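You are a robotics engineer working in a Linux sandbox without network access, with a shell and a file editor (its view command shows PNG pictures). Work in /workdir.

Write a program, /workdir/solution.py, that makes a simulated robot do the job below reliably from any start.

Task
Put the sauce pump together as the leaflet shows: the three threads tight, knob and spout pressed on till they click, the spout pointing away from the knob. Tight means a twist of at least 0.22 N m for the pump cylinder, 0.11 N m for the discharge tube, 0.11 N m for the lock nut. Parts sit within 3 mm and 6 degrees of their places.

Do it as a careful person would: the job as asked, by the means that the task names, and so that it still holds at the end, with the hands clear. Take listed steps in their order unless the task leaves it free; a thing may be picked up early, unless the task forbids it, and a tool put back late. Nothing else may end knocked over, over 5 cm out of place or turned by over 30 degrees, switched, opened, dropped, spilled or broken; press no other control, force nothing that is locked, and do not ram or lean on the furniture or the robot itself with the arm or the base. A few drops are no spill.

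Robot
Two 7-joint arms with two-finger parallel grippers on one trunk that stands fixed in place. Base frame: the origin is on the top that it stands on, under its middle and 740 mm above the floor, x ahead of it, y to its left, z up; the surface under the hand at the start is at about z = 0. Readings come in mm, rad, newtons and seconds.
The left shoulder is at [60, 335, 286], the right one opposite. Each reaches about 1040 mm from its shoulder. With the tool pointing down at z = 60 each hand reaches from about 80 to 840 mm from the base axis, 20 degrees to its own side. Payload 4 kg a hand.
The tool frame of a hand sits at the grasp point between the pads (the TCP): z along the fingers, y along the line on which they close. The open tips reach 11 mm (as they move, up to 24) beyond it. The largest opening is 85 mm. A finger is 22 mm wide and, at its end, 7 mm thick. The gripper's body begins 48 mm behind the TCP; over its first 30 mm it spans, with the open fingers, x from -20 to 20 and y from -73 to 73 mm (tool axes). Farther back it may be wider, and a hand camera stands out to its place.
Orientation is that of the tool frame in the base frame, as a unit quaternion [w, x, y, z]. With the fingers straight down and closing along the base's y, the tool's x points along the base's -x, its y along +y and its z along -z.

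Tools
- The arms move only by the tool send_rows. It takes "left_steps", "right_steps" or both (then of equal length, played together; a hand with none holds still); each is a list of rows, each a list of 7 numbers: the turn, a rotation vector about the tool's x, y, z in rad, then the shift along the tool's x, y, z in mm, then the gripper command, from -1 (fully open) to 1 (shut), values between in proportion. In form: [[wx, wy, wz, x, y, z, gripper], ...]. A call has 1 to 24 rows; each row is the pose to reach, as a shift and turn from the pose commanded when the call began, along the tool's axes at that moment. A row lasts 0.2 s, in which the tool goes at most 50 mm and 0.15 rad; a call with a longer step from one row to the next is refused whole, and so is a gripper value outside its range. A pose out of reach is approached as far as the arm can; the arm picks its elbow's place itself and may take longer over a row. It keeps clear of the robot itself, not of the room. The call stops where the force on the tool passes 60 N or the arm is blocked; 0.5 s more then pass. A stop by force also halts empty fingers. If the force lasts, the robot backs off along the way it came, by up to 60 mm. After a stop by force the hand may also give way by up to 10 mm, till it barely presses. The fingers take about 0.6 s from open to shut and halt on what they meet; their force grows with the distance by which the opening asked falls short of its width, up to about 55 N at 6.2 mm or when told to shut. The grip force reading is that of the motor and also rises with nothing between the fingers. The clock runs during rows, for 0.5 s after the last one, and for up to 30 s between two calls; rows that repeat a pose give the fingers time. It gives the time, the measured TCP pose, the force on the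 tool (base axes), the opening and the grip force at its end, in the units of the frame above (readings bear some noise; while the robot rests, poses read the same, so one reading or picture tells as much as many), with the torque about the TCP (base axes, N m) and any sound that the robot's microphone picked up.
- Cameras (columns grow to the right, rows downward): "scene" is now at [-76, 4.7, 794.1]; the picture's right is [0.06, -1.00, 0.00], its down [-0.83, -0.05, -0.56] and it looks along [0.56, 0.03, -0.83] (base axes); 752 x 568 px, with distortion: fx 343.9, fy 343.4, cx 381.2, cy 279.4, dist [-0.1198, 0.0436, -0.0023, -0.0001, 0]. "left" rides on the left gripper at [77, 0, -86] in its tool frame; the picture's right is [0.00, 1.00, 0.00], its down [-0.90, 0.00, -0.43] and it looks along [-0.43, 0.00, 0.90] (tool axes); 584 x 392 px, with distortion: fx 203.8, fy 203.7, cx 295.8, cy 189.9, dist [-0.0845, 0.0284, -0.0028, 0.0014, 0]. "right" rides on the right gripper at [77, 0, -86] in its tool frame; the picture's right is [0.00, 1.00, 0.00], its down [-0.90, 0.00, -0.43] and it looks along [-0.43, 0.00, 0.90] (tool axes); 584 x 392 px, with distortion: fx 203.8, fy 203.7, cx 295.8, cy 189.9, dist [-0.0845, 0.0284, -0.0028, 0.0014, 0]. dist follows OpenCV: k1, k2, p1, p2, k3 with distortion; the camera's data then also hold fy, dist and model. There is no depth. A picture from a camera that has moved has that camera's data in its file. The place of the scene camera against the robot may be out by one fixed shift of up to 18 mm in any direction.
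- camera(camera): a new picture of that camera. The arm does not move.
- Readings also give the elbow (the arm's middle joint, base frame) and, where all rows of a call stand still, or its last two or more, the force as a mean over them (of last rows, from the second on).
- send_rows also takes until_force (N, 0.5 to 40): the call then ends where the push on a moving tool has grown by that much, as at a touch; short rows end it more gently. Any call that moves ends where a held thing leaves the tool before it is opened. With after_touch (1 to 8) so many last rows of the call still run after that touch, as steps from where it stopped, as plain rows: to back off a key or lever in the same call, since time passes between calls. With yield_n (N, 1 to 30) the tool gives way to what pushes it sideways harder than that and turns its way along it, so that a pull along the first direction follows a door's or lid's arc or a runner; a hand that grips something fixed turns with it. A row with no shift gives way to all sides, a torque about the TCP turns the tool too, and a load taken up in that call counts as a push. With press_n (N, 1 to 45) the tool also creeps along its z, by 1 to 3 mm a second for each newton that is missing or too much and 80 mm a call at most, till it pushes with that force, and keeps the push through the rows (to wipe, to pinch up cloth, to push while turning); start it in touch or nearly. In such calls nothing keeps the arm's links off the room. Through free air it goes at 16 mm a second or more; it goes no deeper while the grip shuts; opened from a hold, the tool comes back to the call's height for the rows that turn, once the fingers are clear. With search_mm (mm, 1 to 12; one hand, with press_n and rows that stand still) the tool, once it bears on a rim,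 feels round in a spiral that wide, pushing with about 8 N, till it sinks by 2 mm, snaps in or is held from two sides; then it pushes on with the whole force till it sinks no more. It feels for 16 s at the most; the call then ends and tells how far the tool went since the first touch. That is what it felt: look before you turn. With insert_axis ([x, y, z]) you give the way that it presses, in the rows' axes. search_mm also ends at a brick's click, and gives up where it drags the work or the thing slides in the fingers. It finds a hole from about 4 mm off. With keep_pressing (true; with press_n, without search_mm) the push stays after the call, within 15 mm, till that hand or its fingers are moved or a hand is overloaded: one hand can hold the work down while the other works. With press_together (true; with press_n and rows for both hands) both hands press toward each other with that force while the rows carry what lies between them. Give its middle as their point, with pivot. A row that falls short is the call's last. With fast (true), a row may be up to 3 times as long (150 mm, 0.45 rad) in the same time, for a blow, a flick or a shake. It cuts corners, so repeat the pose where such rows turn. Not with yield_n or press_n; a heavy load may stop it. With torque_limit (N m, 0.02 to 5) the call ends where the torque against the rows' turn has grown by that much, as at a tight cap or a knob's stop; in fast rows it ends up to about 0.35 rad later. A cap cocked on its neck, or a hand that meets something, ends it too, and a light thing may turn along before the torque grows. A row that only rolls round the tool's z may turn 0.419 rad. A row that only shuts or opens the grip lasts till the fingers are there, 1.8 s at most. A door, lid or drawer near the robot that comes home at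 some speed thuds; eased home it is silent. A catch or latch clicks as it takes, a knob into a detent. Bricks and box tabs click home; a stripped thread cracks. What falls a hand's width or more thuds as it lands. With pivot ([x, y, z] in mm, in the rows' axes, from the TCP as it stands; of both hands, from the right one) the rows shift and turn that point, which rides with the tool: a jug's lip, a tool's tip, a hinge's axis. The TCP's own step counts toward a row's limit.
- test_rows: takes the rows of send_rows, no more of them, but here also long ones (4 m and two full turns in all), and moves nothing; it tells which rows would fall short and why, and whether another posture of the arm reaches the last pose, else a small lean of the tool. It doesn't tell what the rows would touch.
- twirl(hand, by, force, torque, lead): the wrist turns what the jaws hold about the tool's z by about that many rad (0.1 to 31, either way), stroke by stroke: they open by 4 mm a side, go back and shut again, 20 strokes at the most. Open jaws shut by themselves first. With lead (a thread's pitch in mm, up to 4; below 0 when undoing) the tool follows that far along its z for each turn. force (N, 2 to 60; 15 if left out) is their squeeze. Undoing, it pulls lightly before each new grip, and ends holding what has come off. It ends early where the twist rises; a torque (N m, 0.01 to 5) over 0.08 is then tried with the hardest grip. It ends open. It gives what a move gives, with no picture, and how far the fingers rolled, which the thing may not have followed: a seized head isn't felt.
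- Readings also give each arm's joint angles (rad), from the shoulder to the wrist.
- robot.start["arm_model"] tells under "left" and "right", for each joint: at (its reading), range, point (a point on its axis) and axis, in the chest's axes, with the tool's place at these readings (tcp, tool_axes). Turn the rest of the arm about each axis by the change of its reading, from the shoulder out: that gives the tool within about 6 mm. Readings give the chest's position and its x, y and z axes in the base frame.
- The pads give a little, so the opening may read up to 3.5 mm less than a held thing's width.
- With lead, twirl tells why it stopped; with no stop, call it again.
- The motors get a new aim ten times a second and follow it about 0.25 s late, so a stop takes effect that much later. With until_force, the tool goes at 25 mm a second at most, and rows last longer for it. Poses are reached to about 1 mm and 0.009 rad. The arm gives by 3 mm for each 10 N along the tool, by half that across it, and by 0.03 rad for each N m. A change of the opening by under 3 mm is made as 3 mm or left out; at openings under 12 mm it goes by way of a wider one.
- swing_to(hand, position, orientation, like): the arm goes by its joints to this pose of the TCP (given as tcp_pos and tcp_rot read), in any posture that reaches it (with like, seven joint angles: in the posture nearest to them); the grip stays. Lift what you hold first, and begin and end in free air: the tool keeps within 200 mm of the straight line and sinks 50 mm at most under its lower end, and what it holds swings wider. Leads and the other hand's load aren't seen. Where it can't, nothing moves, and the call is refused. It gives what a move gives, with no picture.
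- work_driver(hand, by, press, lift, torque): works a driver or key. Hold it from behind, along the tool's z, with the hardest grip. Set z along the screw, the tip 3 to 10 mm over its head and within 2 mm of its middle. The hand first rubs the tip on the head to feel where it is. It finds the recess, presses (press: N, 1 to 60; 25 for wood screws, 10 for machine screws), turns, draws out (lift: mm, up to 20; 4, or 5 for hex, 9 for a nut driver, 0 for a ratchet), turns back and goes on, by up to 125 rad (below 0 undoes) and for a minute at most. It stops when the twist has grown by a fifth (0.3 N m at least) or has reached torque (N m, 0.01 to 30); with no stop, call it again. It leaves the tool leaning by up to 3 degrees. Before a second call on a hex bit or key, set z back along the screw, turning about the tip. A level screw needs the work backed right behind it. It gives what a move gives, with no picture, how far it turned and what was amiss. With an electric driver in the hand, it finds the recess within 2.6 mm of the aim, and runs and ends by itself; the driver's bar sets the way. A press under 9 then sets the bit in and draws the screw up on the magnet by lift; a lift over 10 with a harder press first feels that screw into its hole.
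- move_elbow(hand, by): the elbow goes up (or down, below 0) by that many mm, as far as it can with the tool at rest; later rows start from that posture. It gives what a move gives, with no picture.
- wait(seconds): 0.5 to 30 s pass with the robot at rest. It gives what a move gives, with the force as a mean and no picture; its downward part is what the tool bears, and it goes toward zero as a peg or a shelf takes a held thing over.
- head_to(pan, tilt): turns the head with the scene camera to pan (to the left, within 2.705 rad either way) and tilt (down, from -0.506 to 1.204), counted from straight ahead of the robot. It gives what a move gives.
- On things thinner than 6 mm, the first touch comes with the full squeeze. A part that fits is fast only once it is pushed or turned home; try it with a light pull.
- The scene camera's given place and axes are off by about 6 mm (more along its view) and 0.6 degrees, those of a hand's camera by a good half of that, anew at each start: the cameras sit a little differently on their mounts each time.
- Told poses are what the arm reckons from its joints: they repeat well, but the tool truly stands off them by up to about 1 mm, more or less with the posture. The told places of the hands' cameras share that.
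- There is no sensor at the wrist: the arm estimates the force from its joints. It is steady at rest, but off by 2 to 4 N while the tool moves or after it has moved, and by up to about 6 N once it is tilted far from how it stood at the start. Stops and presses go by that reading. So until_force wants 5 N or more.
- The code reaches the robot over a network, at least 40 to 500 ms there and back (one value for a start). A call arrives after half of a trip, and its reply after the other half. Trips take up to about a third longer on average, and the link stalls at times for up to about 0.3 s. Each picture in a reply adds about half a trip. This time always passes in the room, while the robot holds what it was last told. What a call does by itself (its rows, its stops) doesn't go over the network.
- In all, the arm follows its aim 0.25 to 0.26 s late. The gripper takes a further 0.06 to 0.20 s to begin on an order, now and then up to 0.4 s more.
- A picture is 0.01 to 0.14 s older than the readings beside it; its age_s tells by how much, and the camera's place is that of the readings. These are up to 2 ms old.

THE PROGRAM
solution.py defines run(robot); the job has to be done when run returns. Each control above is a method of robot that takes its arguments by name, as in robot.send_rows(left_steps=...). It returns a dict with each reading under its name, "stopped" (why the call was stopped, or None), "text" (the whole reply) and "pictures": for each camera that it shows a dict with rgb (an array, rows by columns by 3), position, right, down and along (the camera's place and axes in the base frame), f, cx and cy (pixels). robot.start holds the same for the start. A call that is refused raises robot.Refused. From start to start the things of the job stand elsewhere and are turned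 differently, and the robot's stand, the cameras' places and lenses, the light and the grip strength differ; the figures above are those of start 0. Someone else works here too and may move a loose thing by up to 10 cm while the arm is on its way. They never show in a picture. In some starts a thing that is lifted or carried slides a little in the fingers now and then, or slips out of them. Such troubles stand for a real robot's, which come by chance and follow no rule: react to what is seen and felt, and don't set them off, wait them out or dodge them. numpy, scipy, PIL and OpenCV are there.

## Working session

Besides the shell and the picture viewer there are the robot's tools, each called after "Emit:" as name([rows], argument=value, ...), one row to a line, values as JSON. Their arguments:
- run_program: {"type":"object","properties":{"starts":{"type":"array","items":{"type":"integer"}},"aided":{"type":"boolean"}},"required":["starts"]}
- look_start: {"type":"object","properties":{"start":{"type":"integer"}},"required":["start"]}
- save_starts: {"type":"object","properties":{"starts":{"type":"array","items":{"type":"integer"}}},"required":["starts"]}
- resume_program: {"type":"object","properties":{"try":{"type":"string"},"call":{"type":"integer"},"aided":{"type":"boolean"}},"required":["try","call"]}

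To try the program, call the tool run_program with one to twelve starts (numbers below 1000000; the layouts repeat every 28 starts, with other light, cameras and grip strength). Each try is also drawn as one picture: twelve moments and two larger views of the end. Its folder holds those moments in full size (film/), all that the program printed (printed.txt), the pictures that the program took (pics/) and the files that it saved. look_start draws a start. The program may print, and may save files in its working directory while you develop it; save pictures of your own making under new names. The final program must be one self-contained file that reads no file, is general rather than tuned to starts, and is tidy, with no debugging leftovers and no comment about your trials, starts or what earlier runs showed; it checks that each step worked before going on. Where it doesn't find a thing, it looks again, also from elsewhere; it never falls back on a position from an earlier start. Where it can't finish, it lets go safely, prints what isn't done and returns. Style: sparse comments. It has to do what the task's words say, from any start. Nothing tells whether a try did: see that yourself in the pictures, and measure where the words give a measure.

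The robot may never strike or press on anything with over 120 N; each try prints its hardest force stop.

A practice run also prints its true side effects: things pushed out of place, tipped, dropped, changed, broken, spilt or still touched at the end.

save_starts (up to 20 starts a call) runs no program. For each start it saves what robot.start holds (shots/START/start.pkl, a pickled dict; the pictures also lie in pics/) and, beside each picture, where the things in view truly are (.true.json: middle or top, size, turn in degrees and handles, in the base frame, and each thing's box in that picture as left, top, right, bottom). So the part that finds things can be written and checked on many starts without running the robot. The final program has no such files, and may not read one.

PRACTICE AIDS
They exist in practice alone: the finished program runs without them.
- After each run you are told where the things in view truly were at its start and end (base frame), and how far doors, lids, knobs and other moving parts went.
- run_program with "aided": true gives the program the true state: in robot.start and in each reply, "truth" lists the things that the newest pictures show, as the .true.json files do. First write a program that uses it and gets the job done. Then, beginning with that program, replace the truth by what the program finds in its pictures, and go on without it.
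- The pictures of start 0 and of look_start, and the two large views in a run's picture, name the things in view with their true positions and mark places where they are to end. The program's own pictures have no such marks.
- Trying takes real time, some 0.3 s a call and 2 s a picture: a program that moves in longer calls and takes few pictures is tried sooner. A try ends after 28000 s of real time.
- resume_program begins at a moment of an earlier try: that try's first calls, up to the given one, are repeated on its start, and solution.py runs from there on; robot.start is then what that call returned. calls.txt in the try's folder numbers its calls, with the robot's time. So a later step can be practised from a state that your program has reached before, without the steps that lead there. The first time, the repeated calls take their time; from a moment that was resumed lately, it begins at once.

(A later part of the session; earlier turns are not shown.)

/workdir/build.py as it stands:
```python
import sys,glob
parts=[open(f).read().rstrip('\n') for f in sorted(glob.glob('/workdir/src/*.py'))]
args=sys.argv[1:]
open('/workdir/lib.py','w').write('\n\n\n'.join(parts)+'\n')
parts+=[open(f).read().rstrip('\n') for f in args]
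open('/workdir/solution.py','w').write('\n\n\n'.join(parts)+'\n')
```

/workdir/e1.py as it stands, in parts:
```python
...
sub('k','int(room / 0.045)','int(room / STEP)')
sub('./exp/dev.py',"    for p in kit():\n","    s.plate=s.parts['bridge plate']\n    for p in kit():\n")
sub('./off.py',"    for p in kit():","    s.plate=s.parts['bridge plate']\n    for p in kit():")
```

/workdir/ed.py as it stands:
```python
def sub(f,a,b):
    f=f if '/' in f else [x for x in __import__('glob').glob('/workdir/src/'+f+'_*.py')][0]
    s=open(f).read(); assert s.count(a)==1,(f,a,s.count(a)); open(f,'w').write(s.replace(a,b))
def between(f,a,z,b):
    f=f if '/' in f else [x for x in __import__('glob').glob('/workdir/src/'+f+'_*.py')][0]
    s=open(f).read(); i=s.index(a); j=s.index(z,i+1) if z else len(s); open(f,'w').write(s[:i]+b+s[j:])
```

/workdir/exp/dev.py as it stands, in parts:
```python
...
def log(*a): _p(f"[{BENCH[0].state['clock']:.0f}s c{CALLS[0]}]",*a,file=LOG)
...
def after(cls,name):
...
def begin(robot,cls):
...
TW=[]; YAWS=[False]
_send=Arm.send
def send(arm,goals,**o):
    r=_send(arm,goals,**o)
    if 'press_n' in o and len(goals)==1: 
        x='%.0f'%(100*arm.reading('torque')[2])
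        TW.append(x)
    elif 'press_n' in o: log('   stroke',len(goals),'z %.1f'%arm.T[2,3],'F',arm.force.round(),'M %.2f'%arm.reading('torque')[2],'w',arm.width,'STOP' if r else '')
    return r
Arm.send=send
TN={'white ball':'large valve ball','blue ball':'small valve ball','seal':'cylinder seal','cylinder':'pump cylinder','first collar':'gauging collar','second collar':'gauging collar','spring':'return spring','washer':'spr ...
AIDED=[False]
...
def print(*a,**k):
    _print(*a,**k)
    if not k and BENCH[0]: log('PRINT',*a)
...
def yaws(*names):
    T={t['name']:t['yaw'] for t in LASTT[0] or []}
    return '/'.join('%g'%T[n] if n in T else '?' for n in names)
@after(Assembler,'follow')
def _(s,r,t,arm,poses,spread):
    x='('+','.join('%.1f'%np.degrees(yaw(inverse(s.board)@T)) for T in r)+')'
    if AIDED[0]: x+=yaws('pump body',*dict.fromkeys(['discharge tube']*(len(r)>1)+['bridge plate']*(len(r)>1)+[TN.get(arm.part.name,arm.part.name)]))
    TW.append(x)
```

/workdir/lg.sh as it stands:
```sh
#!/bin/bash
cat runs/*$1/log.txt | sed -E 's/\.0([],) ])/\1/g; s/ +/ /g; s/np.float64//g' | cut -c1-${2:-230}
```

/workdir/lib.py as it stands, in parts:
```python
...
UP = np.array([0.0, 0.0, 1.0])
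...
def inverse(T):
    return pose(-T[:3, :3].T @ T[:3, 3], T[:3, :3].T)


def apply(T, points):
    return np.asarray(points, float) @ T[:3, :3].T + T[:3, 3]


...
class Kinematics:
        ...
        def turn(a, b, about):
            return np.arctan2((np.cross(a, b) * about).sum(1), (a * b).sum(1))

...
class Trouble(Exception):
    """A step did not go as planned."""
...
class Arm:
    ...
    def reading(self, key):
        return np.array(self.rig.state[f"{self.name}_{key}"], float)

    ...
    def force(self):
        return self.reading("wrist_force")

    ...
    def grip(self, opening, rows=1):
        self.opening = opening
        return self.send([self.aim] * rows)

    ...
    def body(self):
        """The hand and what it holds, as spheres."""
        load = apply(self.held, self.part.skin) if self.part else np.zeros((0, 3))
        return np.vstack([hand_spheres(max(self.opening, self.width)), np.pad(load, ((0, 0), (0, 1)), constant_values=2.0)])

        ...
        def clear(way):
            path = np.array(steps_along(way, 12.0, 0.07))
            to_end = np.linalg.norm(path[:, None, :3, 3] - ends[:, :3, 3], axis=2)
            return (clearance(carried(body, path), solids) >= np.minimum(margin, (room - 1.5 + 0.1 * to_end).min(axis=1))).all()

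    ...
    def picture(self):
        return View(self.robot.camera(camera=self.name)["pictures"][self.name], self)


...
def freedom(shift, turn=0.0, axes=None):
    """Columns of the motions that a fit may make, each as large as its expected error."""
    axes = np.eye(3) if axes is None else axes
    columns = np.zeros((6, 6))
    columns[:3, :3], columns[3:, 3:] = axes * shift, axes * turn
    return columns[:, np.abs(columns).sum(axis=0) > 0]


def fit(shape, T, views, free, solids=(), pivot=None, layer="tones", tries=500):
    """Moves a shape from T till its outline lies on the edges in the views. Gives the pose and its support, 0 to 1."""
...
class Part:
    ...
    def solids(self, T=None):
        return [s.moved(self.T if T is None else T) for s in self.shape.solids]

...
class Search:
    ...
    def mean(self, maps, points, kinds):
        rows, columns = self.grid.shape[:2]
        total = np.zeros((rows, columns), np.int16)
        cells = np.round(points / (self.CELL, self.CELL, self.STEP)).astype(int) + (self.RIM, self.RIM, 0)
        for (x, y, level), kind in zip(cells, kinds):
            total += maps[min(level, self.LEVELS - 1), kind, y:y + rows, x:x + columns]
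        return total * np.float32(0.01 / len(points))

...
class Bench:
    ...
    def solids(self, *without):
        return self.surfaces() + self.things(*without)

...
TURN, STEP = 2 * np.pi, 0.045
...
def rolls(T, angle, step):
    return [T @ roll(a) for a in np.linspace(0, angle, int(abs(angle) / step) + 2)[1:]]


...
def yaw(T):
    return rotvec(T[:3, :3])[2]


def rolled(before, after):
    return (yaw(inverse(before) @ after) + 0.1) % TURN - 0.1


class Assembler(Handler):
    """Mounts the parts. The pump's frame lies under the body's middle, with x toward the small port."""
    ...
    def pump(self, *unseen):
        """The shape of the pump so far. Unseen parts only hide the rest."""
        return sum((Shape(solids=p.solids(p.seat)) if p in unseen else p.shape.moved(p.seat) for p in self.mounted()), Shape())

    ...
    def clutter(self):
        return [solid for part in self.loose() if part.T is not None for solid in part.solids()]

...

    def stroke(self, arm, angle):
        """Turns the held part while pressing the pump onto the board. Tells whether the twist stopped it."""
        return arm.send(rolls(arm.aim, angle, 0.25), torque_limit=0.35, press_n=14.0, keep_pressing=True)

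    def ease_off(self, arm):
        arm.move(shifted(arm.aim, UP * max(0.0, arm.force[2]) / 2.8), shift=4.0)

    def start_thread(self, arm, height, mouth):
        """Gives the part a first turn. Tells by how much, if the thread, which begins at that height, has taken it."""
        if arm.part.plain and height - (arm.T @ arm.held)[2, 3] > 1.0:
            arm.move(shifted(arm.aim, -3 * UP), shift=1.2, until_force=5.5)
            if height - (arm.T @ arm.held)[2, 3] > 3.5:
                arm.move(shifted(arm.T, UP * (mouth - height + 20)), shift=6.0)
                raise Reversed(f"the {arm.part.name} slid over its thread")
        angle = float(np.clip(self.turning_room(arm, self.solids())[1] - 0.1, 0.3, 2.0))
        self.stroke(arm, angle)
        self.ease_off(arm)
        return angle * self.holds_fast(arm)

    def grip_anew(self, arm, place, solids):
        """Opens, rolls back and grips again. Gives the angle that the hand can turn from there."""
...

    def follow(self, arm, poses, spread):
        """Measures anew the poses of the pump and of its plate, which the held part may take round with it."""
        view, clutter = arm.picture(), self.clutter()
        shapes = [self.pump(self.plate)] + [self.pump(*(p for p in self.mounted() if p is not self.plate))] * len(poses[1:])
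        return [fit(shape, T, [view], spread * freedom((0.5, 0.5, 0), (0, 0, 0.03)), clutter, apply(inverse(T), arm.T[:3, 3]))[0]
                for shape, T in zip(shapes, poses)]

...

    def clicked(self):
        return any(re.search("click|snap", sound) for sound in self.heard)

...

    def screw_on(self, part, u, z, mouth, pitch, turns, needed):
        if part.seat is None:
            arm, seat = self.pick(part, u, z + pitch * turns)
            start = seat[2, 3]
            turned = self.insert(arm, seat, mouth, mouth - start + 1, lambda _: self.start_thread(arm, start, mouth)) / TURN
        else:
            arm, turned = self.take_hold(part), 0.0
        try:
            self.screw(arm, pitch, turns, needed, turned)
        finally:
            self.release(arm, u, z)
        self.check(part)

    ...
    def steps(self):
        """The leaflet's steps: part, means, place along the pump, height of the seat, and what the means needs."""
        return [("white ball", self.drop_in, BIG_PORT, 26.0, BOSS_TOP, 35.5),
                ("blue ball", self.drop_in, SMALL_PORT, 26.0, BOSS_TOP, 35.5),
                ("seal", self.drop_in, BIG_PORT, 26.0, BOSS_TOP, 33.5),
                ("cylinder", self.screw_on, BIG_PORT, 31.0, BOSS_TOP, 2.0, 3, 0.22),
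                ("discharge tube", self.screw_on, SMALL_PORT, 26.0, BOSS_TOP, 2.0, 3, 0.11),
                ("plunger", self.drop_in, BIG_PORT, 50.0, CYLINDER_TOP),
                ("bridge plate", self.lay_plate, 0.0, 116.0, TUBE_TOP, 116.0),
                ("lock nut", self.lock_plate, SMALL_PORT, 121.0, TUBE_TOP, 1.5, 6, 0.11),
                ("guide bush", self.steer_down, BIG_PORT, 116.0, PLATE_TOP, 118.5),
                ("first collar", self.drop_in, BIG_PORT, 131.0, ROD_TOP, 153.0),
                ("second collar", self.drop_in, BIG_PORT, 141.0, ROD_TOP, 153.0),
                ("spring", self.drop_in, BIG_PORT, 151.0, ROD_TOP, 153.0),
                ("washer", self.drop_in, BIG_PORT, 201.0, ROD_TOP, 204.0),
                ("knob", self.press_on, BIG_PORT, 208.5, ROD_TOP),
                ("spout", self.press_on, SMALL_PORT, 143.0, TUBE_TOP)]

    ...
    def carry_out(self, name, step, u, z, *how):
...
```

```bash
cd /workdir && cat > e2.py <<'EOF'
from ed import *
between('k','    def stroke(','    def ease_off(','''    def turn(self, arm, angle, press, **options):
        """Turns the held part, pressing the pump onto the board meanwhile. Tells whether the twist stopped it."""
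        pressing = {"press_n": press, "keep_pressing": True} if press else {}
        return arm.send(rolls(arm.aim, angle, 0.25), **pressing, **options)

''')
sub('k','self.stroke(arm, angle)\n','self.turn(arm, angle, 14.0, torque_limit=0.35)\n')
between('k','    def follow(','    def clicked(','''    def follow(self, arm, T, spread):
        """Measures anew the pose of the pump, which may turn along with the held part."""
        free = spread * freedom((0.5, 0.5, 0), (0, 0, 0.03))
        return fit(self.pump(self.plate), T, [arm.picture()], free, self.clutter(), apply(inverse(T), arm.T[:3, 3]))[0]

    def tighten(self, arm, steps, enough, press):
        """Turns on by small steps. Tells whether it came tight: the twist, which reads noisily, has surely become
        enough, or the whole pump is seen to turn."""
        twists, turns, T = [], [], self.follow(arm, self.body.T, 3.0)
        for _ in range(steps):
            self.turn(arm, STEP, press)
            twists.append(arm.reading("torque")[2])
            before, T = T, self.follow(arm, T, 1.0)
            turns.append(min(yaw(inverse(T) @ before), STEP))
            if sum(turns[-3:]) > 1.4 * STEP or any(
                    np.mean(twists[-n:]) > enough + 0.04 + 0.22 / np.sqrt(n) for n in range(2, len(twists) + 1)):
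                return True
        return False

    def screw(self, arm, pitch, turns, needed, press, turned):
        """Turns the held part down its thread, stroke by stroke, till it is tight."""
        others, idle, stops = self.solids(), [0.08], 0
        top = np.r_[(arm.T @ arm.held)[:2, 3], arm.T[2, 3] + 1]
        for _ in range(50):
            room = self.grip_anew(arm, top - UP * pitch * min(turned, turns), others)
            start, left, tight = arm.T, (turns - turned) * TURN, False
            if left > 0.6 and stops < 2:
                stopped = self.turn(arm, min(room - 0.1, left - 0.4, 5.9), press, torque_limit=0.35)
                stops = stops + 1 if stopped or arm.reading("torque")[2] > 0.33 else 0
                idle += [] if stops else [arm.reading("torque")[2]]
            else:
                steps, stops = min(int(room / STEP) - 2, 14 if left > 0.6 else 45), 0
                tight = self.tighten(arm, steps, max(needed, 0.2 * (left > 1)) + np.median(idle), press)
            turned += rolled(start, arm.T) / TURN
            if press:
                self.ease_off(arm)
            if tight:
                return
            if turned > turns + 1.5:
                break
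        raise Trouble(f"the {arm.part.name} did not come tight")

''')
sub('k','def screw_on(self, part, u, z, mouth, pitch, turns, needed):','def screw_on(self, part, u, z, mouth, pitch, turns, needed, press):')
sub('k','self.screw(arm, pitch, turns, needed, turned)','self.screw(arm, pitch, turns, needed, press, turned)')
sub('k','2.0, 3, 0.22)','2.0, 3, 0.22, 16.0)')
sub('k','2.0, 3, 0.11)','2.0, 3, 0.11, 12.0)')
sub('k','1.5, 6, 0.11)','1.5, 6, 0.11, 0.0)')
between('./exp/dev.py','def send(arm,goals,**o):','Arm.send=send','''def send(arm,goals,**o):
    r=_send(arm,goals,**o)
    if 'torque_limit' in o: log('   stroke',len(goals),'z %.1f'%arm.T[2,3],'F',arm.force.round(),'M %.2f'%arm.reading('torque')[2],'w',arm.width,'g',arm.reading('gripper_force'),'STOP' if r else '')
    return r
''')
between('./exp/dev.py',"@after(Assembler,'follow')",None,'''@after(Assembler,'follow')
def _(s,r,t,arm,T,spread):
    x='M%.0f w%.1f g%.0f (%.1f)'%(100*arm.reading('torque')[2],arm.width,arm.reading('gripper_force'),np.degrees(yaw(inverse(s.board)@r)))
    n=s.plate.seat is not None
    if AIDED[0]: x+=' z%.1f '%arm.T[2,3]+yaws('pump body',*['discharge tube','bridge plate']*n,TN.get(arm.part.name,arm.part.name))
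    TW.append(x+';')
''')
EOF
python3 e2.py; cat > exp/x6.py <<'EOF'
def run(robot):
    s,fresh=begin(robot,Assembler); P=s.parts; AIDED[0]=True
    base=Assembler.tighten
    def steps(arm,n,d,press,tag):
        T=s.follow(arm,s.body.T,3.0)
        for _ in range(n):
            s.turn(arm,d,press); T=s.follow(arm,T,1.0)
        log('  X',tag,'press',press,'F',arm.force.round(),*TW); TW.clear()
    def tighten(self,arm,n,enough,press):
        r=base(self,arm,n,enough,press)
        if r:
            steps(arm,10,STEP,press,'on')
            if press:
                s.ease_off(arm); s.grip_anew(arm,arm.T[:3,3],s.solids()); arm.grip(arm.gripped+9); arm.grip(arm.gripped-6.5); steps(arm,14,STEP,press,'partial')
        return r
    Assembler.tighten=tighten
    Assembler.true_plate=(lambda f: lambda self,a,w: f(self,a,w if a<0 else 99))(Assembler.true_plate)
    try:
        for name,*step in s.steps()[:8]:
            if P[name].seat is None: s.carry_out(name,*step)
    except Exception: log(traceback.format_exc()); print(traceback.format_exc()[-400:])
EOF
python3 build.py exp/dev.py exp/x6.py && python3 -c "import solution"; rm -f log.txt; grep checkpoint runs/052_start8[47]/log.txt | cut -c1-90 | head -24
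```

```text
runs/052_start84/log.txt:[168s c54] === checkpoint bearings
runs/052_start84/log.txt:[213s c82] === checkpoint white ball
runs/052_start84/log.txt:[284s c127] === checkpoint blue ball
runs/052_start84/log.txt:[501s c253] === checkpoint seal
runs/052_start84/log.txt:[854s c414] === checkpoint cylinder
runs/052_start84/log.txt:[1147s c560] === checkpoint discharge tube
runs/052_start84/log.txt:[1251s c613] === checkpoint plunger
runs/052_start84/log.txt:[1358s c669] === checkpoint bridge plate
runs/052_start84/log.txt:[1703s c890] === checkpoint lock nut
runs/052_start84/log.txt:[1895s c1011] === checkpoint guide bush
runs/052_start84/log.txt:[1950s c1038] === checkpoint first collar
runs/052_start84/log.txt:[2014s c1072] === checkpoint second collar
runs/052_start84/log.txt:[2069s c1102] === checkpoint spring
runs/052_start84/log.txt:[2118s c1129] === checkpoint washer
runs/052_start84/log.txt:[2181s c1170] === checkpoint knob
runs/052_start84/log.txt:[2319s c1227] === checkpoint spout
runs/052_start87/log.txt:[162s c53] === checkpoint bearings
runs/052_start87/log.txt:[226s c85] === checkpoint white ball
runs/052_start87/log.txt:[269s c113] === checkpoint blue ball
runs/052_start87/log.txt:[313s c141] === checkpoint seal
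runs/052_start87/log.txt:[633s c287] === checkpoint cylinder
runs/052_start87/log.txt:[819s c400] === checkpoint discharge tube
runs/052_start87/log.txt:[890s c443] === checkpoint plunger
runs/052_start87/log.txt:[960s c483] === checkpoint bridge plate
```

```bash
cd /workdir && sed -i 's/s.steps()\[:8\]/s.steps()/' exp/x6.py && sed -i 's/^    except Exception: log(traceback.format_exc()); print(traceback.format_exc()\[-400:\])/&\n    s.stand_clear()/; s/^    try:$/    try:\n        if fresh: s.get_bearings(); save(s,"bearings")/' exp/x6.py && cat exp/x6.py | tail -8 && python3 build.py exp/dev.py exp/x6.py
```

```text
    Assembler.tighten=tighten
    Assembler.true_plate=(lambda f: lambda self,a,w: f(self,a,w if a<0 else 99))(Assembler.true_plate)
    try:
        if fresh: s.get_bearings(); save(s,"bearings")
        for name,*step in s.steps():
            if P[name].seat is None: s.carry_out(name,*step)
    except Exception: log(traceback.format_exc()); print(traceback.format_exc()[-400:])
    s.stand_clear()
```

Emit:
run_program(starts=[84,87], aided=true)

```text
start 84: the program ran to its end; ended at 2255 s after 1454 calls; force stops 0; side effects: none; picture: runs/057_start84/film.png
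truly, at the start (base frame, mm): large valve ball middle [496.0, 169.0, 20.0], turned 116.0 degrees; small valve ball middle [296.0, -35.0, 7.0], turned -10.0 degrees; cylinder seal middle [651.0, -28.0, 23.0], turned 135.0 degrees; plunger middle [651.0, -170.0, 96.0], turned -152.0 degrees; bridge plate middle [435.0, 230.0, 24.0], turned 135.0 degrees; guide bush middle [648.0, 74.0, 20.0], turned 135.0 degrees; gauging collar middle [752.0, -108.0, 22.0], turned 135.0 degrees; gauging collar middle [706.0, -154.0, 22.0], turned 135.0 degrees; return spring middle [538.0, -167.0, 37.0], turned 110.0 degrees; spring washer middle [516.0, 106.0, 24.0], turned 135.0 degrees; pump cylinder middle [588.0, -62.0, 33.0], turned -71.0 degrees; discharge tube middle [624.0, -96.0, 25.0], turned -75.0 degrees; lock nut middle [332.0, 60.0, 18.0], turned -134.0 degrees; pump knob middle [347.0, 165.0, 28.0], turned -57.0 degrees; pump spout middle [243.0, 91.0, 20.0], turned 24.0 degrees; sauce pump leaflet middle [354.0, -260.0, 133.0], turned 131.0 degrees
truly, at the end (base frame, mm): cylinder seal middle [481.0, -32.0, 28.0], turned 15.0 degrees; plunger middle [481.0, -32.0, 134.0], turned 170.0 degrees; bridge plate middle [479.0, -9.0, 119.0], turned 92.0 degrees; guide bush middle [481.0, -32.0, 124.0], turned 104.0 degrees; gauging collar middle [481.0, -31.0, 146.0], turned 112.0 degrees; gauging collar middle [481.0, -31.0, 136.0], turned 165.0 degrees; return spring middle [482.0, -32.0, 176.0], turned 83.0 degrees; spring washer middle [481.0, -31.0, 203.0], turned 163.0 degrees; pump cylinder middle [481.0, -32.0, 73.0], turned 177.0 degrees; discharge tube middle [477.0, 30.0, 94.0], turned 130.0 degrees; lock nut middle [477.0, 30.0, 127.0], turned 106.0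 degrees; pump knob middle [481.0, -32.0, 224.0], turned -53.0 degrees; pump spout middle [476.0, 58.0, 171.0], turned 93.0 degrees; sauce pump leaflet middle [354.0, -260.0, 133.0], turned 131.0 degrees
guide bush: the guide bush would not go down to its seat
guide bush: the guide bush would not go down to its seat
guide bush: the guide bush would not go down to its seat
guide bush: the guide bush would not go down to its seat
guide bush: the guide bush would not go down to its seat

start 87: the program ran to its end; ended at 1086 s after 699 calls; force stops 0; side effects: none; picture: runs/057_start87/film.png
truly, at the start (base frame, mm): large valve ball middle [353.0, 149.0, 20.0], turned -157.0 degrees; small valve ball middle [474.0, -95.0, 19.0], turned -147.0 degrees; cylinder seal middle [651.0, -28.0, 23.0], turned 135.0 degrees; plunger middle [768.0, -51.0, 96.0], turned -170.0 degrees; bridge plate middle [435.0, 230.0, 24.0], turned 135.0 degrees; guide bush middle [603.0, 50.0, 20.0], turned 79.0 degrees; gauging collar middle [752.0, -108.0, 22.0], turned 135.0 degrees; gauging collar middle [706.0, -154.0, 22.0], turned 135.0 degrees; return spring middle [534.0, 138.0, 37.0], turned 49.0 degrees; spring washer middle [516.0, 106.0, 24.0], turned 135.0 degrees; pump cylinder middle [586.0, -82.0, 33.0], turned 157.0 degrees; discharge tube middle [514.0, -193.0, 18.0], turned -165.0 degrees; lock nut middle [466.0, 118.0, 18.0], turned 46.0 degrees; pump knob middle [379.0, -18.0, 28.0], turned -53.0 degrees; pump spout middle [537.0, 73.0, 23.0], turned 43.0 degrees; sauce pump leaflet middle [305.0, -218.0, 133.0], turned 129.0 degrees
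truly, at the end (base frame, mm): cylinder seal middle [503.0, -29.0, 28.0], turned 84.0 degrees; plunger middle [505.0, -29.0, 134.0], turned -174.0 degrees; bridge plate middle [368.0, 168.0, 20.0], turned 154.0 degrees; guide bush middle [604.0, 50.0, 20.0], turned 79.0 degrees; gauging collar middle [752.0, -108.0, 22.0], turned 135.0 degrees; gauging collar middle [706.0, -154.0, 22.0], turned 135.0 degrees; return spring middle [534.0, 138.0, 37.0], turned 49.0 degrees; spring washer middle [517.0, 106.0, 24.0], turned 135.0 degrees; pump cylinder middle [504.0, -29.0, 73.0], turned -111.0 degrees; discharge tube middle [463.0, 18.0, 94.0], turned -172.0 degrees; lock nut middle [467.0, 118.0, 18.0], turned 46.0 degrees; pump knob middle [380.0, -18.0, 28.0], turned -53.0 degrees; pump spout middle [538.0, 73.0, 23.0], turned 43.0 degrees; sauce pump leaflet middle [305.0, -218.0, 133.0], turned 129.0 degrees
bridge plate: the bridge plate slipped from the fingers
bridge plate: no hand can take the bridge plate
bridge plate: no hand can take the bridge plate
bridge plate: no hand can take the bridge plate
bridge plate: no hand can take the bridge plate
bridge plate: no hand can take the bridge plate
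bridge plate: no hand can take the bridge plate
bridge plate: no hand can take the bridge plate
call last):
  File "solution.py", line 2494, in run
    if P[name].seat is None: s.carry_out(name,*step)
                             ~~~~~~~~~~~^^^^^^^^^^^^
  File "solution.py", line 2324, in g
    try: r=f(s,*a,**k)
           ~^^^^^^^^^^
  File "solution.py", line 2254, in carry_out
    raise Trouble(f"the {name} could not be mounted")
<run_path>.Trouble: the bridge plate could not be mounted
```

```bash
cd /workdir; for s in 84 87; do echo == $s; grep -E "tighten|  X|true_plate|swivel|inspect (seal|bridge|spout)|push|held seal|probe seal" runs/057_start$s/log.txt | sed -E "s/ \[\('.*//; s/; /;/g" | cut -c1-1500; done
```

```text
== 84
[309s c141] held seal 0.49 d [0.4  0.33 0.06] [-0.3  0.9  0. ] end [ 0.08  0.35 15.1 ] th 25
[316s c145] held seal 0.53 d [ 0.36 -0.25  0.06] [-0.1  0.6 -0. ] end [ 0.47  0.1  15.16] th 28
[325s c153]    probe seal sunk 4.4/3.0 end [-24.1  -0.5  33.6] F [ 1. -2.  1.] ERR -0.0 0.0 tilt 12 z [25.0, 41.0] tgtilt 0
[334s c159] inspect seal like 0.92 d [-1.1 -0.6  0.7] rot [ 0.9  0.7 -0. ] [32, 33] True
[576s c304]    tighten True need 0.28 M-5 w40.0 g50 (0.1) z113.5 135/-104;M7 w40.0 g51 (0.0) z113.4 135/-106;M1 w39.7 g48 (0.0) z112.9 135/-106;M5 w39.7 g48 (0.1) z112.9 135/-108;M-3 w39.7 g48 (-0.2) z112.9 135/-111;M1 w39.7 g48 (-0.0) z112.8 135/-114;M11 w39.7 g47 (-0.1) z112.8 135/-116;M9 w39.7 g48 (-0.1) z112.8 135/-118;M1 w39.7 g48 (-0.2) z112.7 135/-121;M3 w39.7 g48 (0.0) z112.7 135/-124;M11 w39.7 g48 (-0.2) z112.7 135/-126;M18 w39.7 g48 (-0.1) z112.7 135/-129;M14 w39.7 g48 (-0.1) z112.6 135/-131;M17 w39.7 g49 (-0.2) z112.6 135/-134;M41 w39.7 g48 (-0.2) z112.6 135/-135;M56 w39.7 g48 (-0.2) z112.6 135/-137;
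[589s c325]   X on press 16.0 F [ 1. -1. 14.] M56 w39.7 g48 (-0.2) z112.6 135/-137;M73 w39.7 g48 (-0.2) z112.6 135/-138;M86 w40.0 g48 (-0.4) z112.5 135/-140;M88 w40.0 g50 (-0.5) z112.1 135/-141;M82 w40.3 g51 (-0.9) z111.6 134/-141;M73 w40.9 g51 (-1.0) z110.9 134/-142;M66 w40.9 g51 (-1.1) z110.3 134/-142;M53 w40.9 g51 (-1.2) z109.8 134/-142;M44 w40.9 g51 (-1.4) z109.2 134/-142;M34 w40.9 g51 (-1.3) z108.7 134/-142;M34 w40.9 g51 (-1.2) z108.2 134/-142;
[622s c365]   X partial press 16.0 F [-1.  0. 15.] M9 w40.9 g49 (-1.4) z107.9 134/-142;M25 w40.3 g49 (-2.4) z107.8 133/-143;M3 w40.3 g47 (-2.4) z107.5 133/-143;M-9 w40.0 g46 (-2.3) z107.0 133/-143;M39 w39.7 g45 (-2.3) z107.0 133/-143;M69 w39.7 g46 (-2.5) z107.0 132/-144;M58 w40.0 g46 (-4.9) z106.7 130/-146;M72 w40.0 g46 (-6.8) z106.7 128/-148;M56 w40.0 g46 (-8.9) z106.4 126/-150;M69 w40.0 g47 (-10.7) z106.3 124/-152;M66 w40.0 g47 (-12.6) z106.2 123/-154;M82 w40.3 g48 (-14.1) z106.0 121/-156;M74 w40.3 g49 (-14.2) z105.1 121/-156;M61 w40.9 g50 (-14.2) z104.6 121/-157;M62 w40.9 g50 (-14.4) z104.0 121/-157;
[890s c526]    tighten True need 0.15 M-1 w23.5 g50 (-15.1) z126.0 120/179;M0 w23.5 g50 (-15.0) z126.0 120/177;M1 w23.5 g51 (-15.0) z126.0 120/174;M6 w23.5 g51 (-15.1) z126.0 120/172;M9 w23.5 g51 (-15.1) z126.0 120/169;M12 w23.5 g51 (-15.1) z126.0 120/167;M21 w23.5 g51 (-15.1) z126.0 120/164;M20 w23.5 g51 (-15.1) z125.9 120/162;M19 w23.5 g51 (-15.1) z125.9 120/160;M20 w23.5 g51 (-15.2) z125.9 120/157;M37 w23.5 g50 (-15.3) z125.9 120/155;M47 w23.5 g50 (-15.4) z125.7 120/155;
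[902s c547]   X on press 12.0 F [-1. -0. 12.] M47 w23.5 g50 (-15.4) z125.7 120/155;M39 w24.1 g51 (-15.5) z125.5 120/155;M39 w24.1 g50 (-15.4) z125.1 120/155;M35 w24.1 g51 (-15.6) z124.9 120/155;M32 w24.1 g50 (-15.6) z124.7 120/155;M33 w23.5 g51 (-15.5) z124.5 120/155;M32 w23.5 g51 (-15.7) z124.2 120/155;M44 w23.5 g51 (-15.6) z124.1 120/155;M56 w23.5 g51 (-15.7) z123.8 120/154;M48 w23.5 g51 (-15.8) z123.7 120/154;M44 w24.1 g51 (-15.8) z123.5 120/154;
[934s c586]   X partial press 12.0 F [ 2. -0. 11.] M3 w24.1 g50 (-16.2) z123.6 119/154;M36 w24.1 g50 (-16.5) z123.5 118/153;M38 w24.1 g50 (-16.8) z123.3 118/153;M37 w24.1 g50 (-16.9) z123.1 118/153;M21 w24.1 g50 (-16.8) z123.0 118/153;M12 w23.5 g49 (-17.0) z122.8 118/153;M24 w23.5 g50 (-17.2) z122.7 118/153;M37 w23.5 g50 (-17.1) z122.5 118/153;M49 w23.5 g50 (-17.0) z122.4 118/153;M46 w24.1 g49 (-17.1) z122.2 118/153;M45 w24.1 g50 (-17.3) z122.0 118/153;M36 w24.1 g49 (-17.3) z121.8 118/153;M29 w24.1 g49 (-17.3) z121.5 118/153;M28 w23.5 g48 (-17.3) z121.1 118/153;M27 w23.5 g48 (-17.2) z120.8 118/153;
[1074s c666] inspect bridge plate like 0.95 d [ 1.4 -0.2 -0.7] rot [ 0.1 -0.3  0.4] [86, 87] True
[1081s c670] inspect bridge plate like 0.94 d [ 1.4 -0.2 -0.5] rot [ 0.3 -0.2  0.5] [90, 91] True
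[1081s c671] true_plate hole [-22.6  -0.4 116. ]
[1362s c889]    tighten True need 0.19 M-4 w28.1 g51 (-17.6) z147.3 118/153/118/166;M21 w28.1 g51 (-17.5) z147.3 118/153/118/164;M-9 w28.1 g50 (-17.5) z147.3 118/153/118/161;M-1 w28.1 g51 (-17.5) z147.3 118/153/118/159;M-8 w28.1 g51 (-17.4) z147.3 118/153/118/156;M12 w28.1 g51 (-17.2) z147.2 118/153/118/153;M4 w28.1 g50 (-17.1) z147.2 118/153/118/151;M20 w28.1 g51 (-17.2) z147.2 118/153/118/148;M4 w28.1 g51 (-16.9) z147.2 118/153/118/146;M6 w28.1 g51 (-17.0) z147.2 118/153/118/143;M13 w28.1 g51 (-17.0) z147.2 118/153/118/140;M31 w28.1 g51 (-17.0) z147.2 118/153/117/138;M11 w28.1 g51 (-17.1) z147.2 118/153/117/136;M23 w27.5 g51 (-17.0) z147.2 118/153/117/136;M14 w27.5 g51 (-16.7) z147.2 118/153/117/135;M15 w27.3 g50 (-17.3) z147.2 118/153/117/135;M13 w26.7 g51 (-17.0) z147.2 118/153/117/135;M28 w26.7 g51 (-17.4) z147.2 118/152/117/135;M25 w26.4 g51 (-17.5) z147.2 117/152/116/133;M38 w26.4 g50 (-17.5) z147.2 117/152/116/132;M46 w26.7 g51 (-18.7) z147.2 116/151/114/129;
[1375s c910]   X on press 0.0 F [ 1. -1. -0.] M46 w26.7 g51 (-18.4) z147.2 116/151/114/129;M50 w26.7 g51 (-20.5) z147.2 114/149/112/127;M17 w26.7 g51 (-23.1) z147.2 112/146/109/124;M39 w26.7 g51 (-25.2) z147.2 109/144/107/122;M42 w26.7 g51 (-27.2) z147.4 107/142/105/119;M40 w26.7 g51 (-29.6) z147.4 105/140/102/117;M21 w26.7 g50 (-32.3) z147.4 102/137/99/114;M30 w26.7 g51 (-34.4) z147.3 100/135/97/112;M51 w26.7 g51 (-36.3) z147.3 98/133/95/109;M34 w26.7 g51 (-38.7) z147.3 96/131/92/107;M28 w26.7 g51 (-41.0) z147.3 93/128/90/104;
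[1398s c921] inspect bridge plate like 0.95 d [-1.8  2.8 -1. ] rot [-0.8  0.1 -4.2] [104, 105] True
[1398s c922] true_plate hole [-24.4   4.1 116. ]
[2048s c1348]    push 246.8:2 246.7:6 246.7:9 246.6:11 246.6:14 246.6:17 246.5:20 246.5:23 246.5:26 246.4:29 lowest 242.7 w 37.1 no click
[2084s c1374]    push 264.4:7 264.3:11 264.3:14 264.5:17 264.4:20 264.3:23 264.3:26 264.2:29 264.2:30 263.3:34 lowest 259.8 w 0.0 CLICK
[2200s c1428] inspect spout like 0.84 d [-0.7 -0.5  3.2] rot [-0.3 -0.6 -2. ] [221, 222] True
[2236s c1445]    push 200.1:5 200.0:7 199.9:10 199.7:13 199.0:15 lowest 188.2 w 11.9 CLICK
[2247s c1451] inspect spout like 0.94 d [ 0.6 -0.2  3. ] rot [ 0.  -0.9  0.1] [225, 226] True
== 87
[282s c125] held seal 0.60 d [-0.09 -0.12  1.76] [ 0.1 -0.3  0. ] end [-0.73 -0.13 16.91] th 22
[289s c129] held seal 0.62 d [ 0.25 -0.    0.08] [ 0.2  0.6 -0. ] end [-0.45 -0.14 16.99] th 25
[298s c137]    probe seal sunk 4.6/3.0 end [-23.7   0.1  33.4] F [ 1. -1.  3.] ERR -0.7 0.7 tilt 12 z [24.0, 42.0] tgtilt 0
[307s c143] inspect seal like 1.07 d [ 0.3  1.  -0.5] rot [-0.6 -0.6 -0. ] [29, 30] True
[581s c294]    tighten True need 0.30 M-36 w40.0 g37 (-0.6) z111.9 135/-64;M-25 w40.0 g37 (-0.6) z111.9 135/-66;M-11 w39.5 g36 (-0.7) z111.6 135/-70;M4 w39.5 g36 (-0.7) z111.6 135/-72;M-22 w39.5 g36 (-0.8) z111.6 135/-75;M0 w39.5 g36 (-0.9) z111.5 135/-78;M-4 w39.5 g36 (-0.8) z111.5 135/-80;M6 w39.5 g36 (-0.8) z111.4 135/-83;M-13 w39.5 g36 (-0.6) z111.3 135/-85;M-12 w39.5 g36 (-0.6) z111.3 135/-88;M-8 w39.5 g36 (-0.4) z111.3 135/-90;M-1 w39.5 g36 (-0.3) z111.3 135/-93;M-27 w39.5 g37 (-0.3) z111.2 135/-96;M-5 w39.5 g36 (-0.5) z111.2 135/-98;M15 w39.5 g36 (-0.4) z111.2 135/-101;M22 w39.5 g36 (-0.5) z111.2 135/-103;M51 w39.5 g37 (-1.0) z111.1 135/-105;M52 w39.5 g36 (-1.1) z111.3 134/-107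;
[593s c315]   X on press 16.0 F [-2.  1. 15.] M52 w39.5 g36 (-1.7) z111.3 134/-107;M54 w40.0 g37 (-2.1) z110.4 134/-108;M45 w40.3 g36 (-2.2) z109.6 134/-108;M48 w40.8 g37 (-2.1) z109.2 134/-108;M28 w40.8 g37 (-2.2) z108.1 134/-108;M38 w40.8 g36 (-2.2) z107.3 134/-108;M42 w40.8 g37 (-2.1) z106.6 134/-109;M30 w40.8 g37 (-2.0) z105.8 134/-109;M33 w40.8 g37 (-2.2) z105.2 134/-109;M11 w40.3 g37 (-1.9) z104.3 134/-109;M12 w40.0 g36 (-2.1) z103.7 134/-109;
[621s c355]   X partial press 16.0 F [-6.  1. 15.] M-1 w40.3 g23 (-2.0) z103.8 134/-109;M26 w40.3 g23 (-2.1) z103.5 133/-109;M30 w40.8 g25 (-2.1) z101.5 133/-109;M18 w40.8 g25 (-2.0) z99.7 133/-109;M22 w40.8 g25 (-2.2) z98.2 133/-109;M29 w40.8 g26 (-1.9) z96.1 133/-109;M19 w40.8 g25 (-2.0) z94.5 133/-109;M9 w40.3 g24 (-2.0) z92.5 133/-109;M7 w40.3 g23 (-2.3) z90.6 133/-109;M-5 w40.0 g22 (-2.5) z88.2 133/-109;M46 w39.5 g22 (-2.7) z86.6 133/-109;M66 w40.0 g22 (-2.9) z86.5 133/-109;M50 w40.0 g23 (-3.1) z85.8 133/-110;M47 w40.3 g24 (-3.2) z85.3 133/-110;M37 w40.8 g26 (-3.3) z84.9 133/-110;
[845s c513]    tighten True need -0.02 M-8 w23.9 g38 (-2.6) z127.2 132/-130;M-16 w23.9 g36 (-2.6) z127.0 132/-133;M4 w23.9 g37 (-2.6) z126.9 132/-135;M-17 w23.9 g37 (-2.5) z126.9 132/-138;M-28 w23.9 g37 (-2.5) z126.9 132/-140;M-16 w23.9 g36 (-2.5) z126.9 132/-143;M-10 w23.9 g37 (-2.3) z126.8 132/-145;M-10 w23.9 g37 (-2.5) z126.8 132/-148;M-5 w23.9 g37 (-2.4) z126.8 132/-150;M-4 w23.9 g37 (-2.5) z126.8 132/-153;M-4 w23.9 g37 (-2.8) z126.8 132/-155;M1 w23.9 g36 (-2.8) z126.4 132/-158;M4 w23.7 g37 (-2.8) z126.4 132/-160;M6 w23.7 g37 (-2.8) z126.3 132/-162;M10 w23.7 g36 (-2.9) z126.2 132/-164;M2 w23.7 g37 (-2.9) z126.1 132/-165;M10 w23.7 g36 (-2.9) z126.0 132/-167;M7 w23.7 g37 (-3.0) z126.0 132/-170;M24 w23.7 g36 (-3.1) z125.9 132/-171;M21 w23.7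 g37 (-3.2) z125.9 132/-171;
[856s c534]   X on press 12.0 F [ 1. -2. 13.] M21 w23.7 g37 (-3.2) z125.9 132/-171;M41 w23.7 g37 (-3.3) z125.8 132/-171;M28 w23.9 g37 (-3.4) z125.6 132/-171;M21 w23.9 g36 (-3.5) z125.4 132/-171;M10 w23.9 g37 (-3.4) z125.3 132/-171;M18 w23.9 g37 (-3.5) z125.1 132/-171;M-3 w23.9 g36 (-3.4) z124.8 132/-171;M27 w23.7 g37 (-3.5) z124.7 132/-171;M8 w23.7 g37 (-3.4) z124.4 132/-172;M21 w23.7 g37 (-3.5) z124.2 132/-172;M28 w23.7 g37 (-3.6) z123.9 132/-172;
[885s c574]   X partial press 12.0 F [ 1. -4. 11.] M-3 w23.7 g22 (-2.9) z123.6 132/-172;M26 w23.7 g22 (-3.0) z123.5 132/-172;M18 w23.9 g22 (-3.0) z123.5 132/-172;M15 w23.9 g22 (-3.1) z123.2 132/-172;M12 w23.9 g22 (-3.1) z122.7 132/-172;M3 w23.9 g21 (-3.2) z122.5 132/-172;M6 w23.7 g22 (-3.3) z122.0 132/-172;M-2 w23.7 g21 (-3.1) z121.8 132/-172;M8 w23.7 g21 (-3.3) z121.6 132/-172;M14 w23.7 g21 (-3.4) z121.3 132/-172;M18 w23.7 g20 (-3.5) z121.1 131/-172;M16 w23.9 g21 (-3.5) z120.8 131/-172;M20 w23.9 g21 (-3.7) z120.6 131/-172;M11 w23.9 g22 (-3.5) z120.3 131/-172;M4 w23.7 g21 (-3.7) z120.2 131/-172;
```

```bash
cd /workdir && ./lg.sh 057_start87 200 | sed -n '/checkpoint plunger/,$p' | head -24; ./lg.sh 052_start86 200 | sed -n '/checkpoint plunger/,$p' | head -14; cat th.py; ls runs/057_start87 | head -30
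```

```text
[991s c634] === checkpoint plunger
[991s c634] plan bridge plate 0.2s right final w 56 pitch 0 tool tilt 0 -> 0 from [ 205.4 -135. 23.5] t 0.4
[1001s c639] examine bridge plate 0.2s True [ 204.1 -136.2 23.5] t 0 like 1.09 th [71, 72]
[1008s c643] taken bridge plate width 55.9/56 now 55.9 grip 22.0
[1008s c644] > send_rows {} stopped in row 5 (right hand): the held thing left the tool; 
[1010s c644] ! insert the bridge plate slipped from the fingers
[1010s c644] PRINT bridge plate: the bridge plate slipped from the fingers
[1028s c654] search 1.1s 3 views; missing []
[1028s c654] ! next_move no hand can take the bridge plate
[1028s c654] PRINT bridge plate: no hand can take the bridge plate
[1038s c662] search 1.2s 3 views; missing []
[1038s c662] ! next_move no hand can take the bridge plate
[1038s c662] PRINT bridge plate: no hand can take the bridge plate
[1046s c669] search 1.1s 3 views; missing []
[1046s c669] ! next_move no hand can take the bridge plate
[1046s c669] PRINT bridge plate: no hand can take the bridge plate
[1054s c676] search 1.1s 3 views; missing []
[1054s c676] ! next_move no hand can take the bridge plate
[1054s c676] PRINT bridge plate: no hand can take the bridge plate
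[1062s c683] search 1.1s 3 views; missing []
[1062s c683] ! next_move no hand can take the bridge plate
[1062s c683] PRINT bridge plate: no hand can take the bridge plate
[1070s c690] search 1.1s 3 views; missing []
[1070s c690] ! next_move no hand can take the bridge plate
[944s c456] === checkpoint plunger
[944s c456] plan bridge plate 0.3s right final w 56 pitch 0 tool tilt 0 -> 0 from [ 205.2 -135.3 23.4] t 0.5
[954s c461] examine bridge plate 0.2s True [ 205.2 -134.2 23.5] t 0 like 1.09 th [74, 75]
[963s c467] taken bridge plate width 56.2/56 now 56.2 grip 27.8
[963s c468] > send_rows {} heard: thud | stopped in row 12 (right hand): the held thing left the tool; 
[967s c468] ! insert the bridge plate slipped from the fingers
[967s c468] PRINT bridge plate: the bridge plate slipped from the fingers
[982s c478] search 1.2s 3 views; missing []
[982s c478] ! next_move no hand can take the bridge plate
[982s c478] PRINT bridge plate: no hand can take the bridge plate
[1012s c488] search 1.1s 3 views; missing []
[1012s c488] ! next_move no hand can take the bridge plate
[1012s c488] PRINT bridge plate: no hand can take the bridge plate
[1022s c495] search 1.2s 3 views; missing []
import sys,glob,cv2
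from dv import sheet
ims=[]
for a in sys.argv[1:]:
    d,*r=a.split(':'); F=sorted(glob.glob(glob.glob(f'runs/*{d}')[-1]+'/th/*.jpg'))
    if r:
        K=[]
        for x in r[0].split(','):
            lo,_,hi=x.partition('-'); K+=list(range(int(lo),int(hi or lo)+1))
        F=[F[k] for k in K if k<len(F)]
    ims+=[cv2.imread(f) for f in F]
sheet(ims,min(6,len(ims)),'v/a.png')
calls.txt
ck_113.pkl
ck_144.pkl
ck_363.pkl
ck_53.pkl
ck_583.pkl
ck_634.pkl
ck_85.pkl
film
film.png
log.txt
pics
printed.txt
solution.py
th
vw
```

```bash
cd /workdir && for r in runs/05[27]_start*; do echo -n "$(basename $r): "; grep -E "held bridge|taken bridge" $r/log.txt | sed -E 's/^\[[^]]*\] //; s/bridge plate//; s/end.*//; s/ +/ /g' | head -3 | tr '\n' '|'; echo; done; echo; for r in runs/05[27]_start*; do echo -n "$(basename $r): "; grep -E "PRINT.*slipped" $r/log.txt | sed -E 's/.*PRINT ([a-z ]+):.*/\1/' | tr '\n' ','; echo; done; sed -n 1,60p src/c_collide.py | grep -n "def finger_reach" -A6
```

```text
052_start100: taken width 56.0/56.0 now 56.0 grip 27.2|held 0.69 d [-0.58 -0.14 -0.3 ] [ 0.1 -0.4 -0.1] |
052_start108: 
052_start84: taken width 56.0/56.0 now 56.0 grip 49.1|held 0.62 d [ 0.27 -0.18 0.18] [ 0. -0.6 -0. ] |
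052_start85: taken width 56.0/56.0 now 56.0 grip 24.3|held 0.59 d [0.63 0.35 1.3 ] [-0.1 -3.9 0.4] |
052_start86: taken width 56.2/56.0 now 56.2 grip 27.8|
052_start87: taken width 55.9/56.0 now 55.9 grip 22.9|held 0.64 d [-0.6 -0.1 -0.11] [ 0.1 -0.8 0.1] |
052_start88: taken width 56.0/56.0 now 56.0 grip 31.2|held 0.62 d [ 0.08 -0.12 0.07] [ 0.2 -0.3 0. ] |
052_start89: taken width 56.0/56.0 now 56.0 grip 21.3|held 0.67 d [-0.26 -0.03 0.01] [ 0.2 -0.5 0. ] |
052_start90: taken width 56.1/56.0 now 56.1 grip 28.1|held 0.63 d [-0.25 -0.04 0.1 ] [ 0.1 -0.6 0.1] |
052_start91: taken width 56.0/56.0 now 56.0 grip 22.0|held 0.66 d [ 0.27 -0.03 -0.16] [ 0.1 -0.5 -0.2] |
052_start93: taken width 55.9/56.0 now 55.9 grip 25.8|held 0.49 d [-0.32 -0.24 0.09] [0.1 0.2 0.3] |
052_start94: taken width 56.1/56.0 now 56.1 grip 42.9|held 0.64 d [-0.13 0.14 -0.09] [ 0. -0.9 0.4] |
057_start84: taken width 56.0/56.0 now 56.0 grip 49.4|held 0.60 d [ 0.56 -0.1 0.17] [ 0.1 -0.4 -0.1] |
057_start87: taken width 55.9/56.0 now 55.9 grip 22.0|

052_start100: 
052_start108: 
052_start84: plunger,
052_start85: discharge tube,spout,
052_start86: cylinder,cylinder,discharge tube,bridge plate,
052_start87: cylinder,cylinder,
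052_start88: 
052_start89: 
052_start90: 
052_start91: 
052_start93: lock nut,spout,spout,
052_start94: lock nut,
057_start84: 
057_start87: bridge plate,
6:def finger_reach(opening):
7-    """How far the finger tips stand beyond the TCP."""
8-    return 24.3 - 0.92 * (57.15 - np.sqrt(57.15**2 - (opening / 2 - 4.9) ** 2))
9-
10-
11-def lattice(xs, ys, zs, radius):
12-    return np.array([(x, y, z, radius) for x in xs for y in ys for z in zs], float)
```

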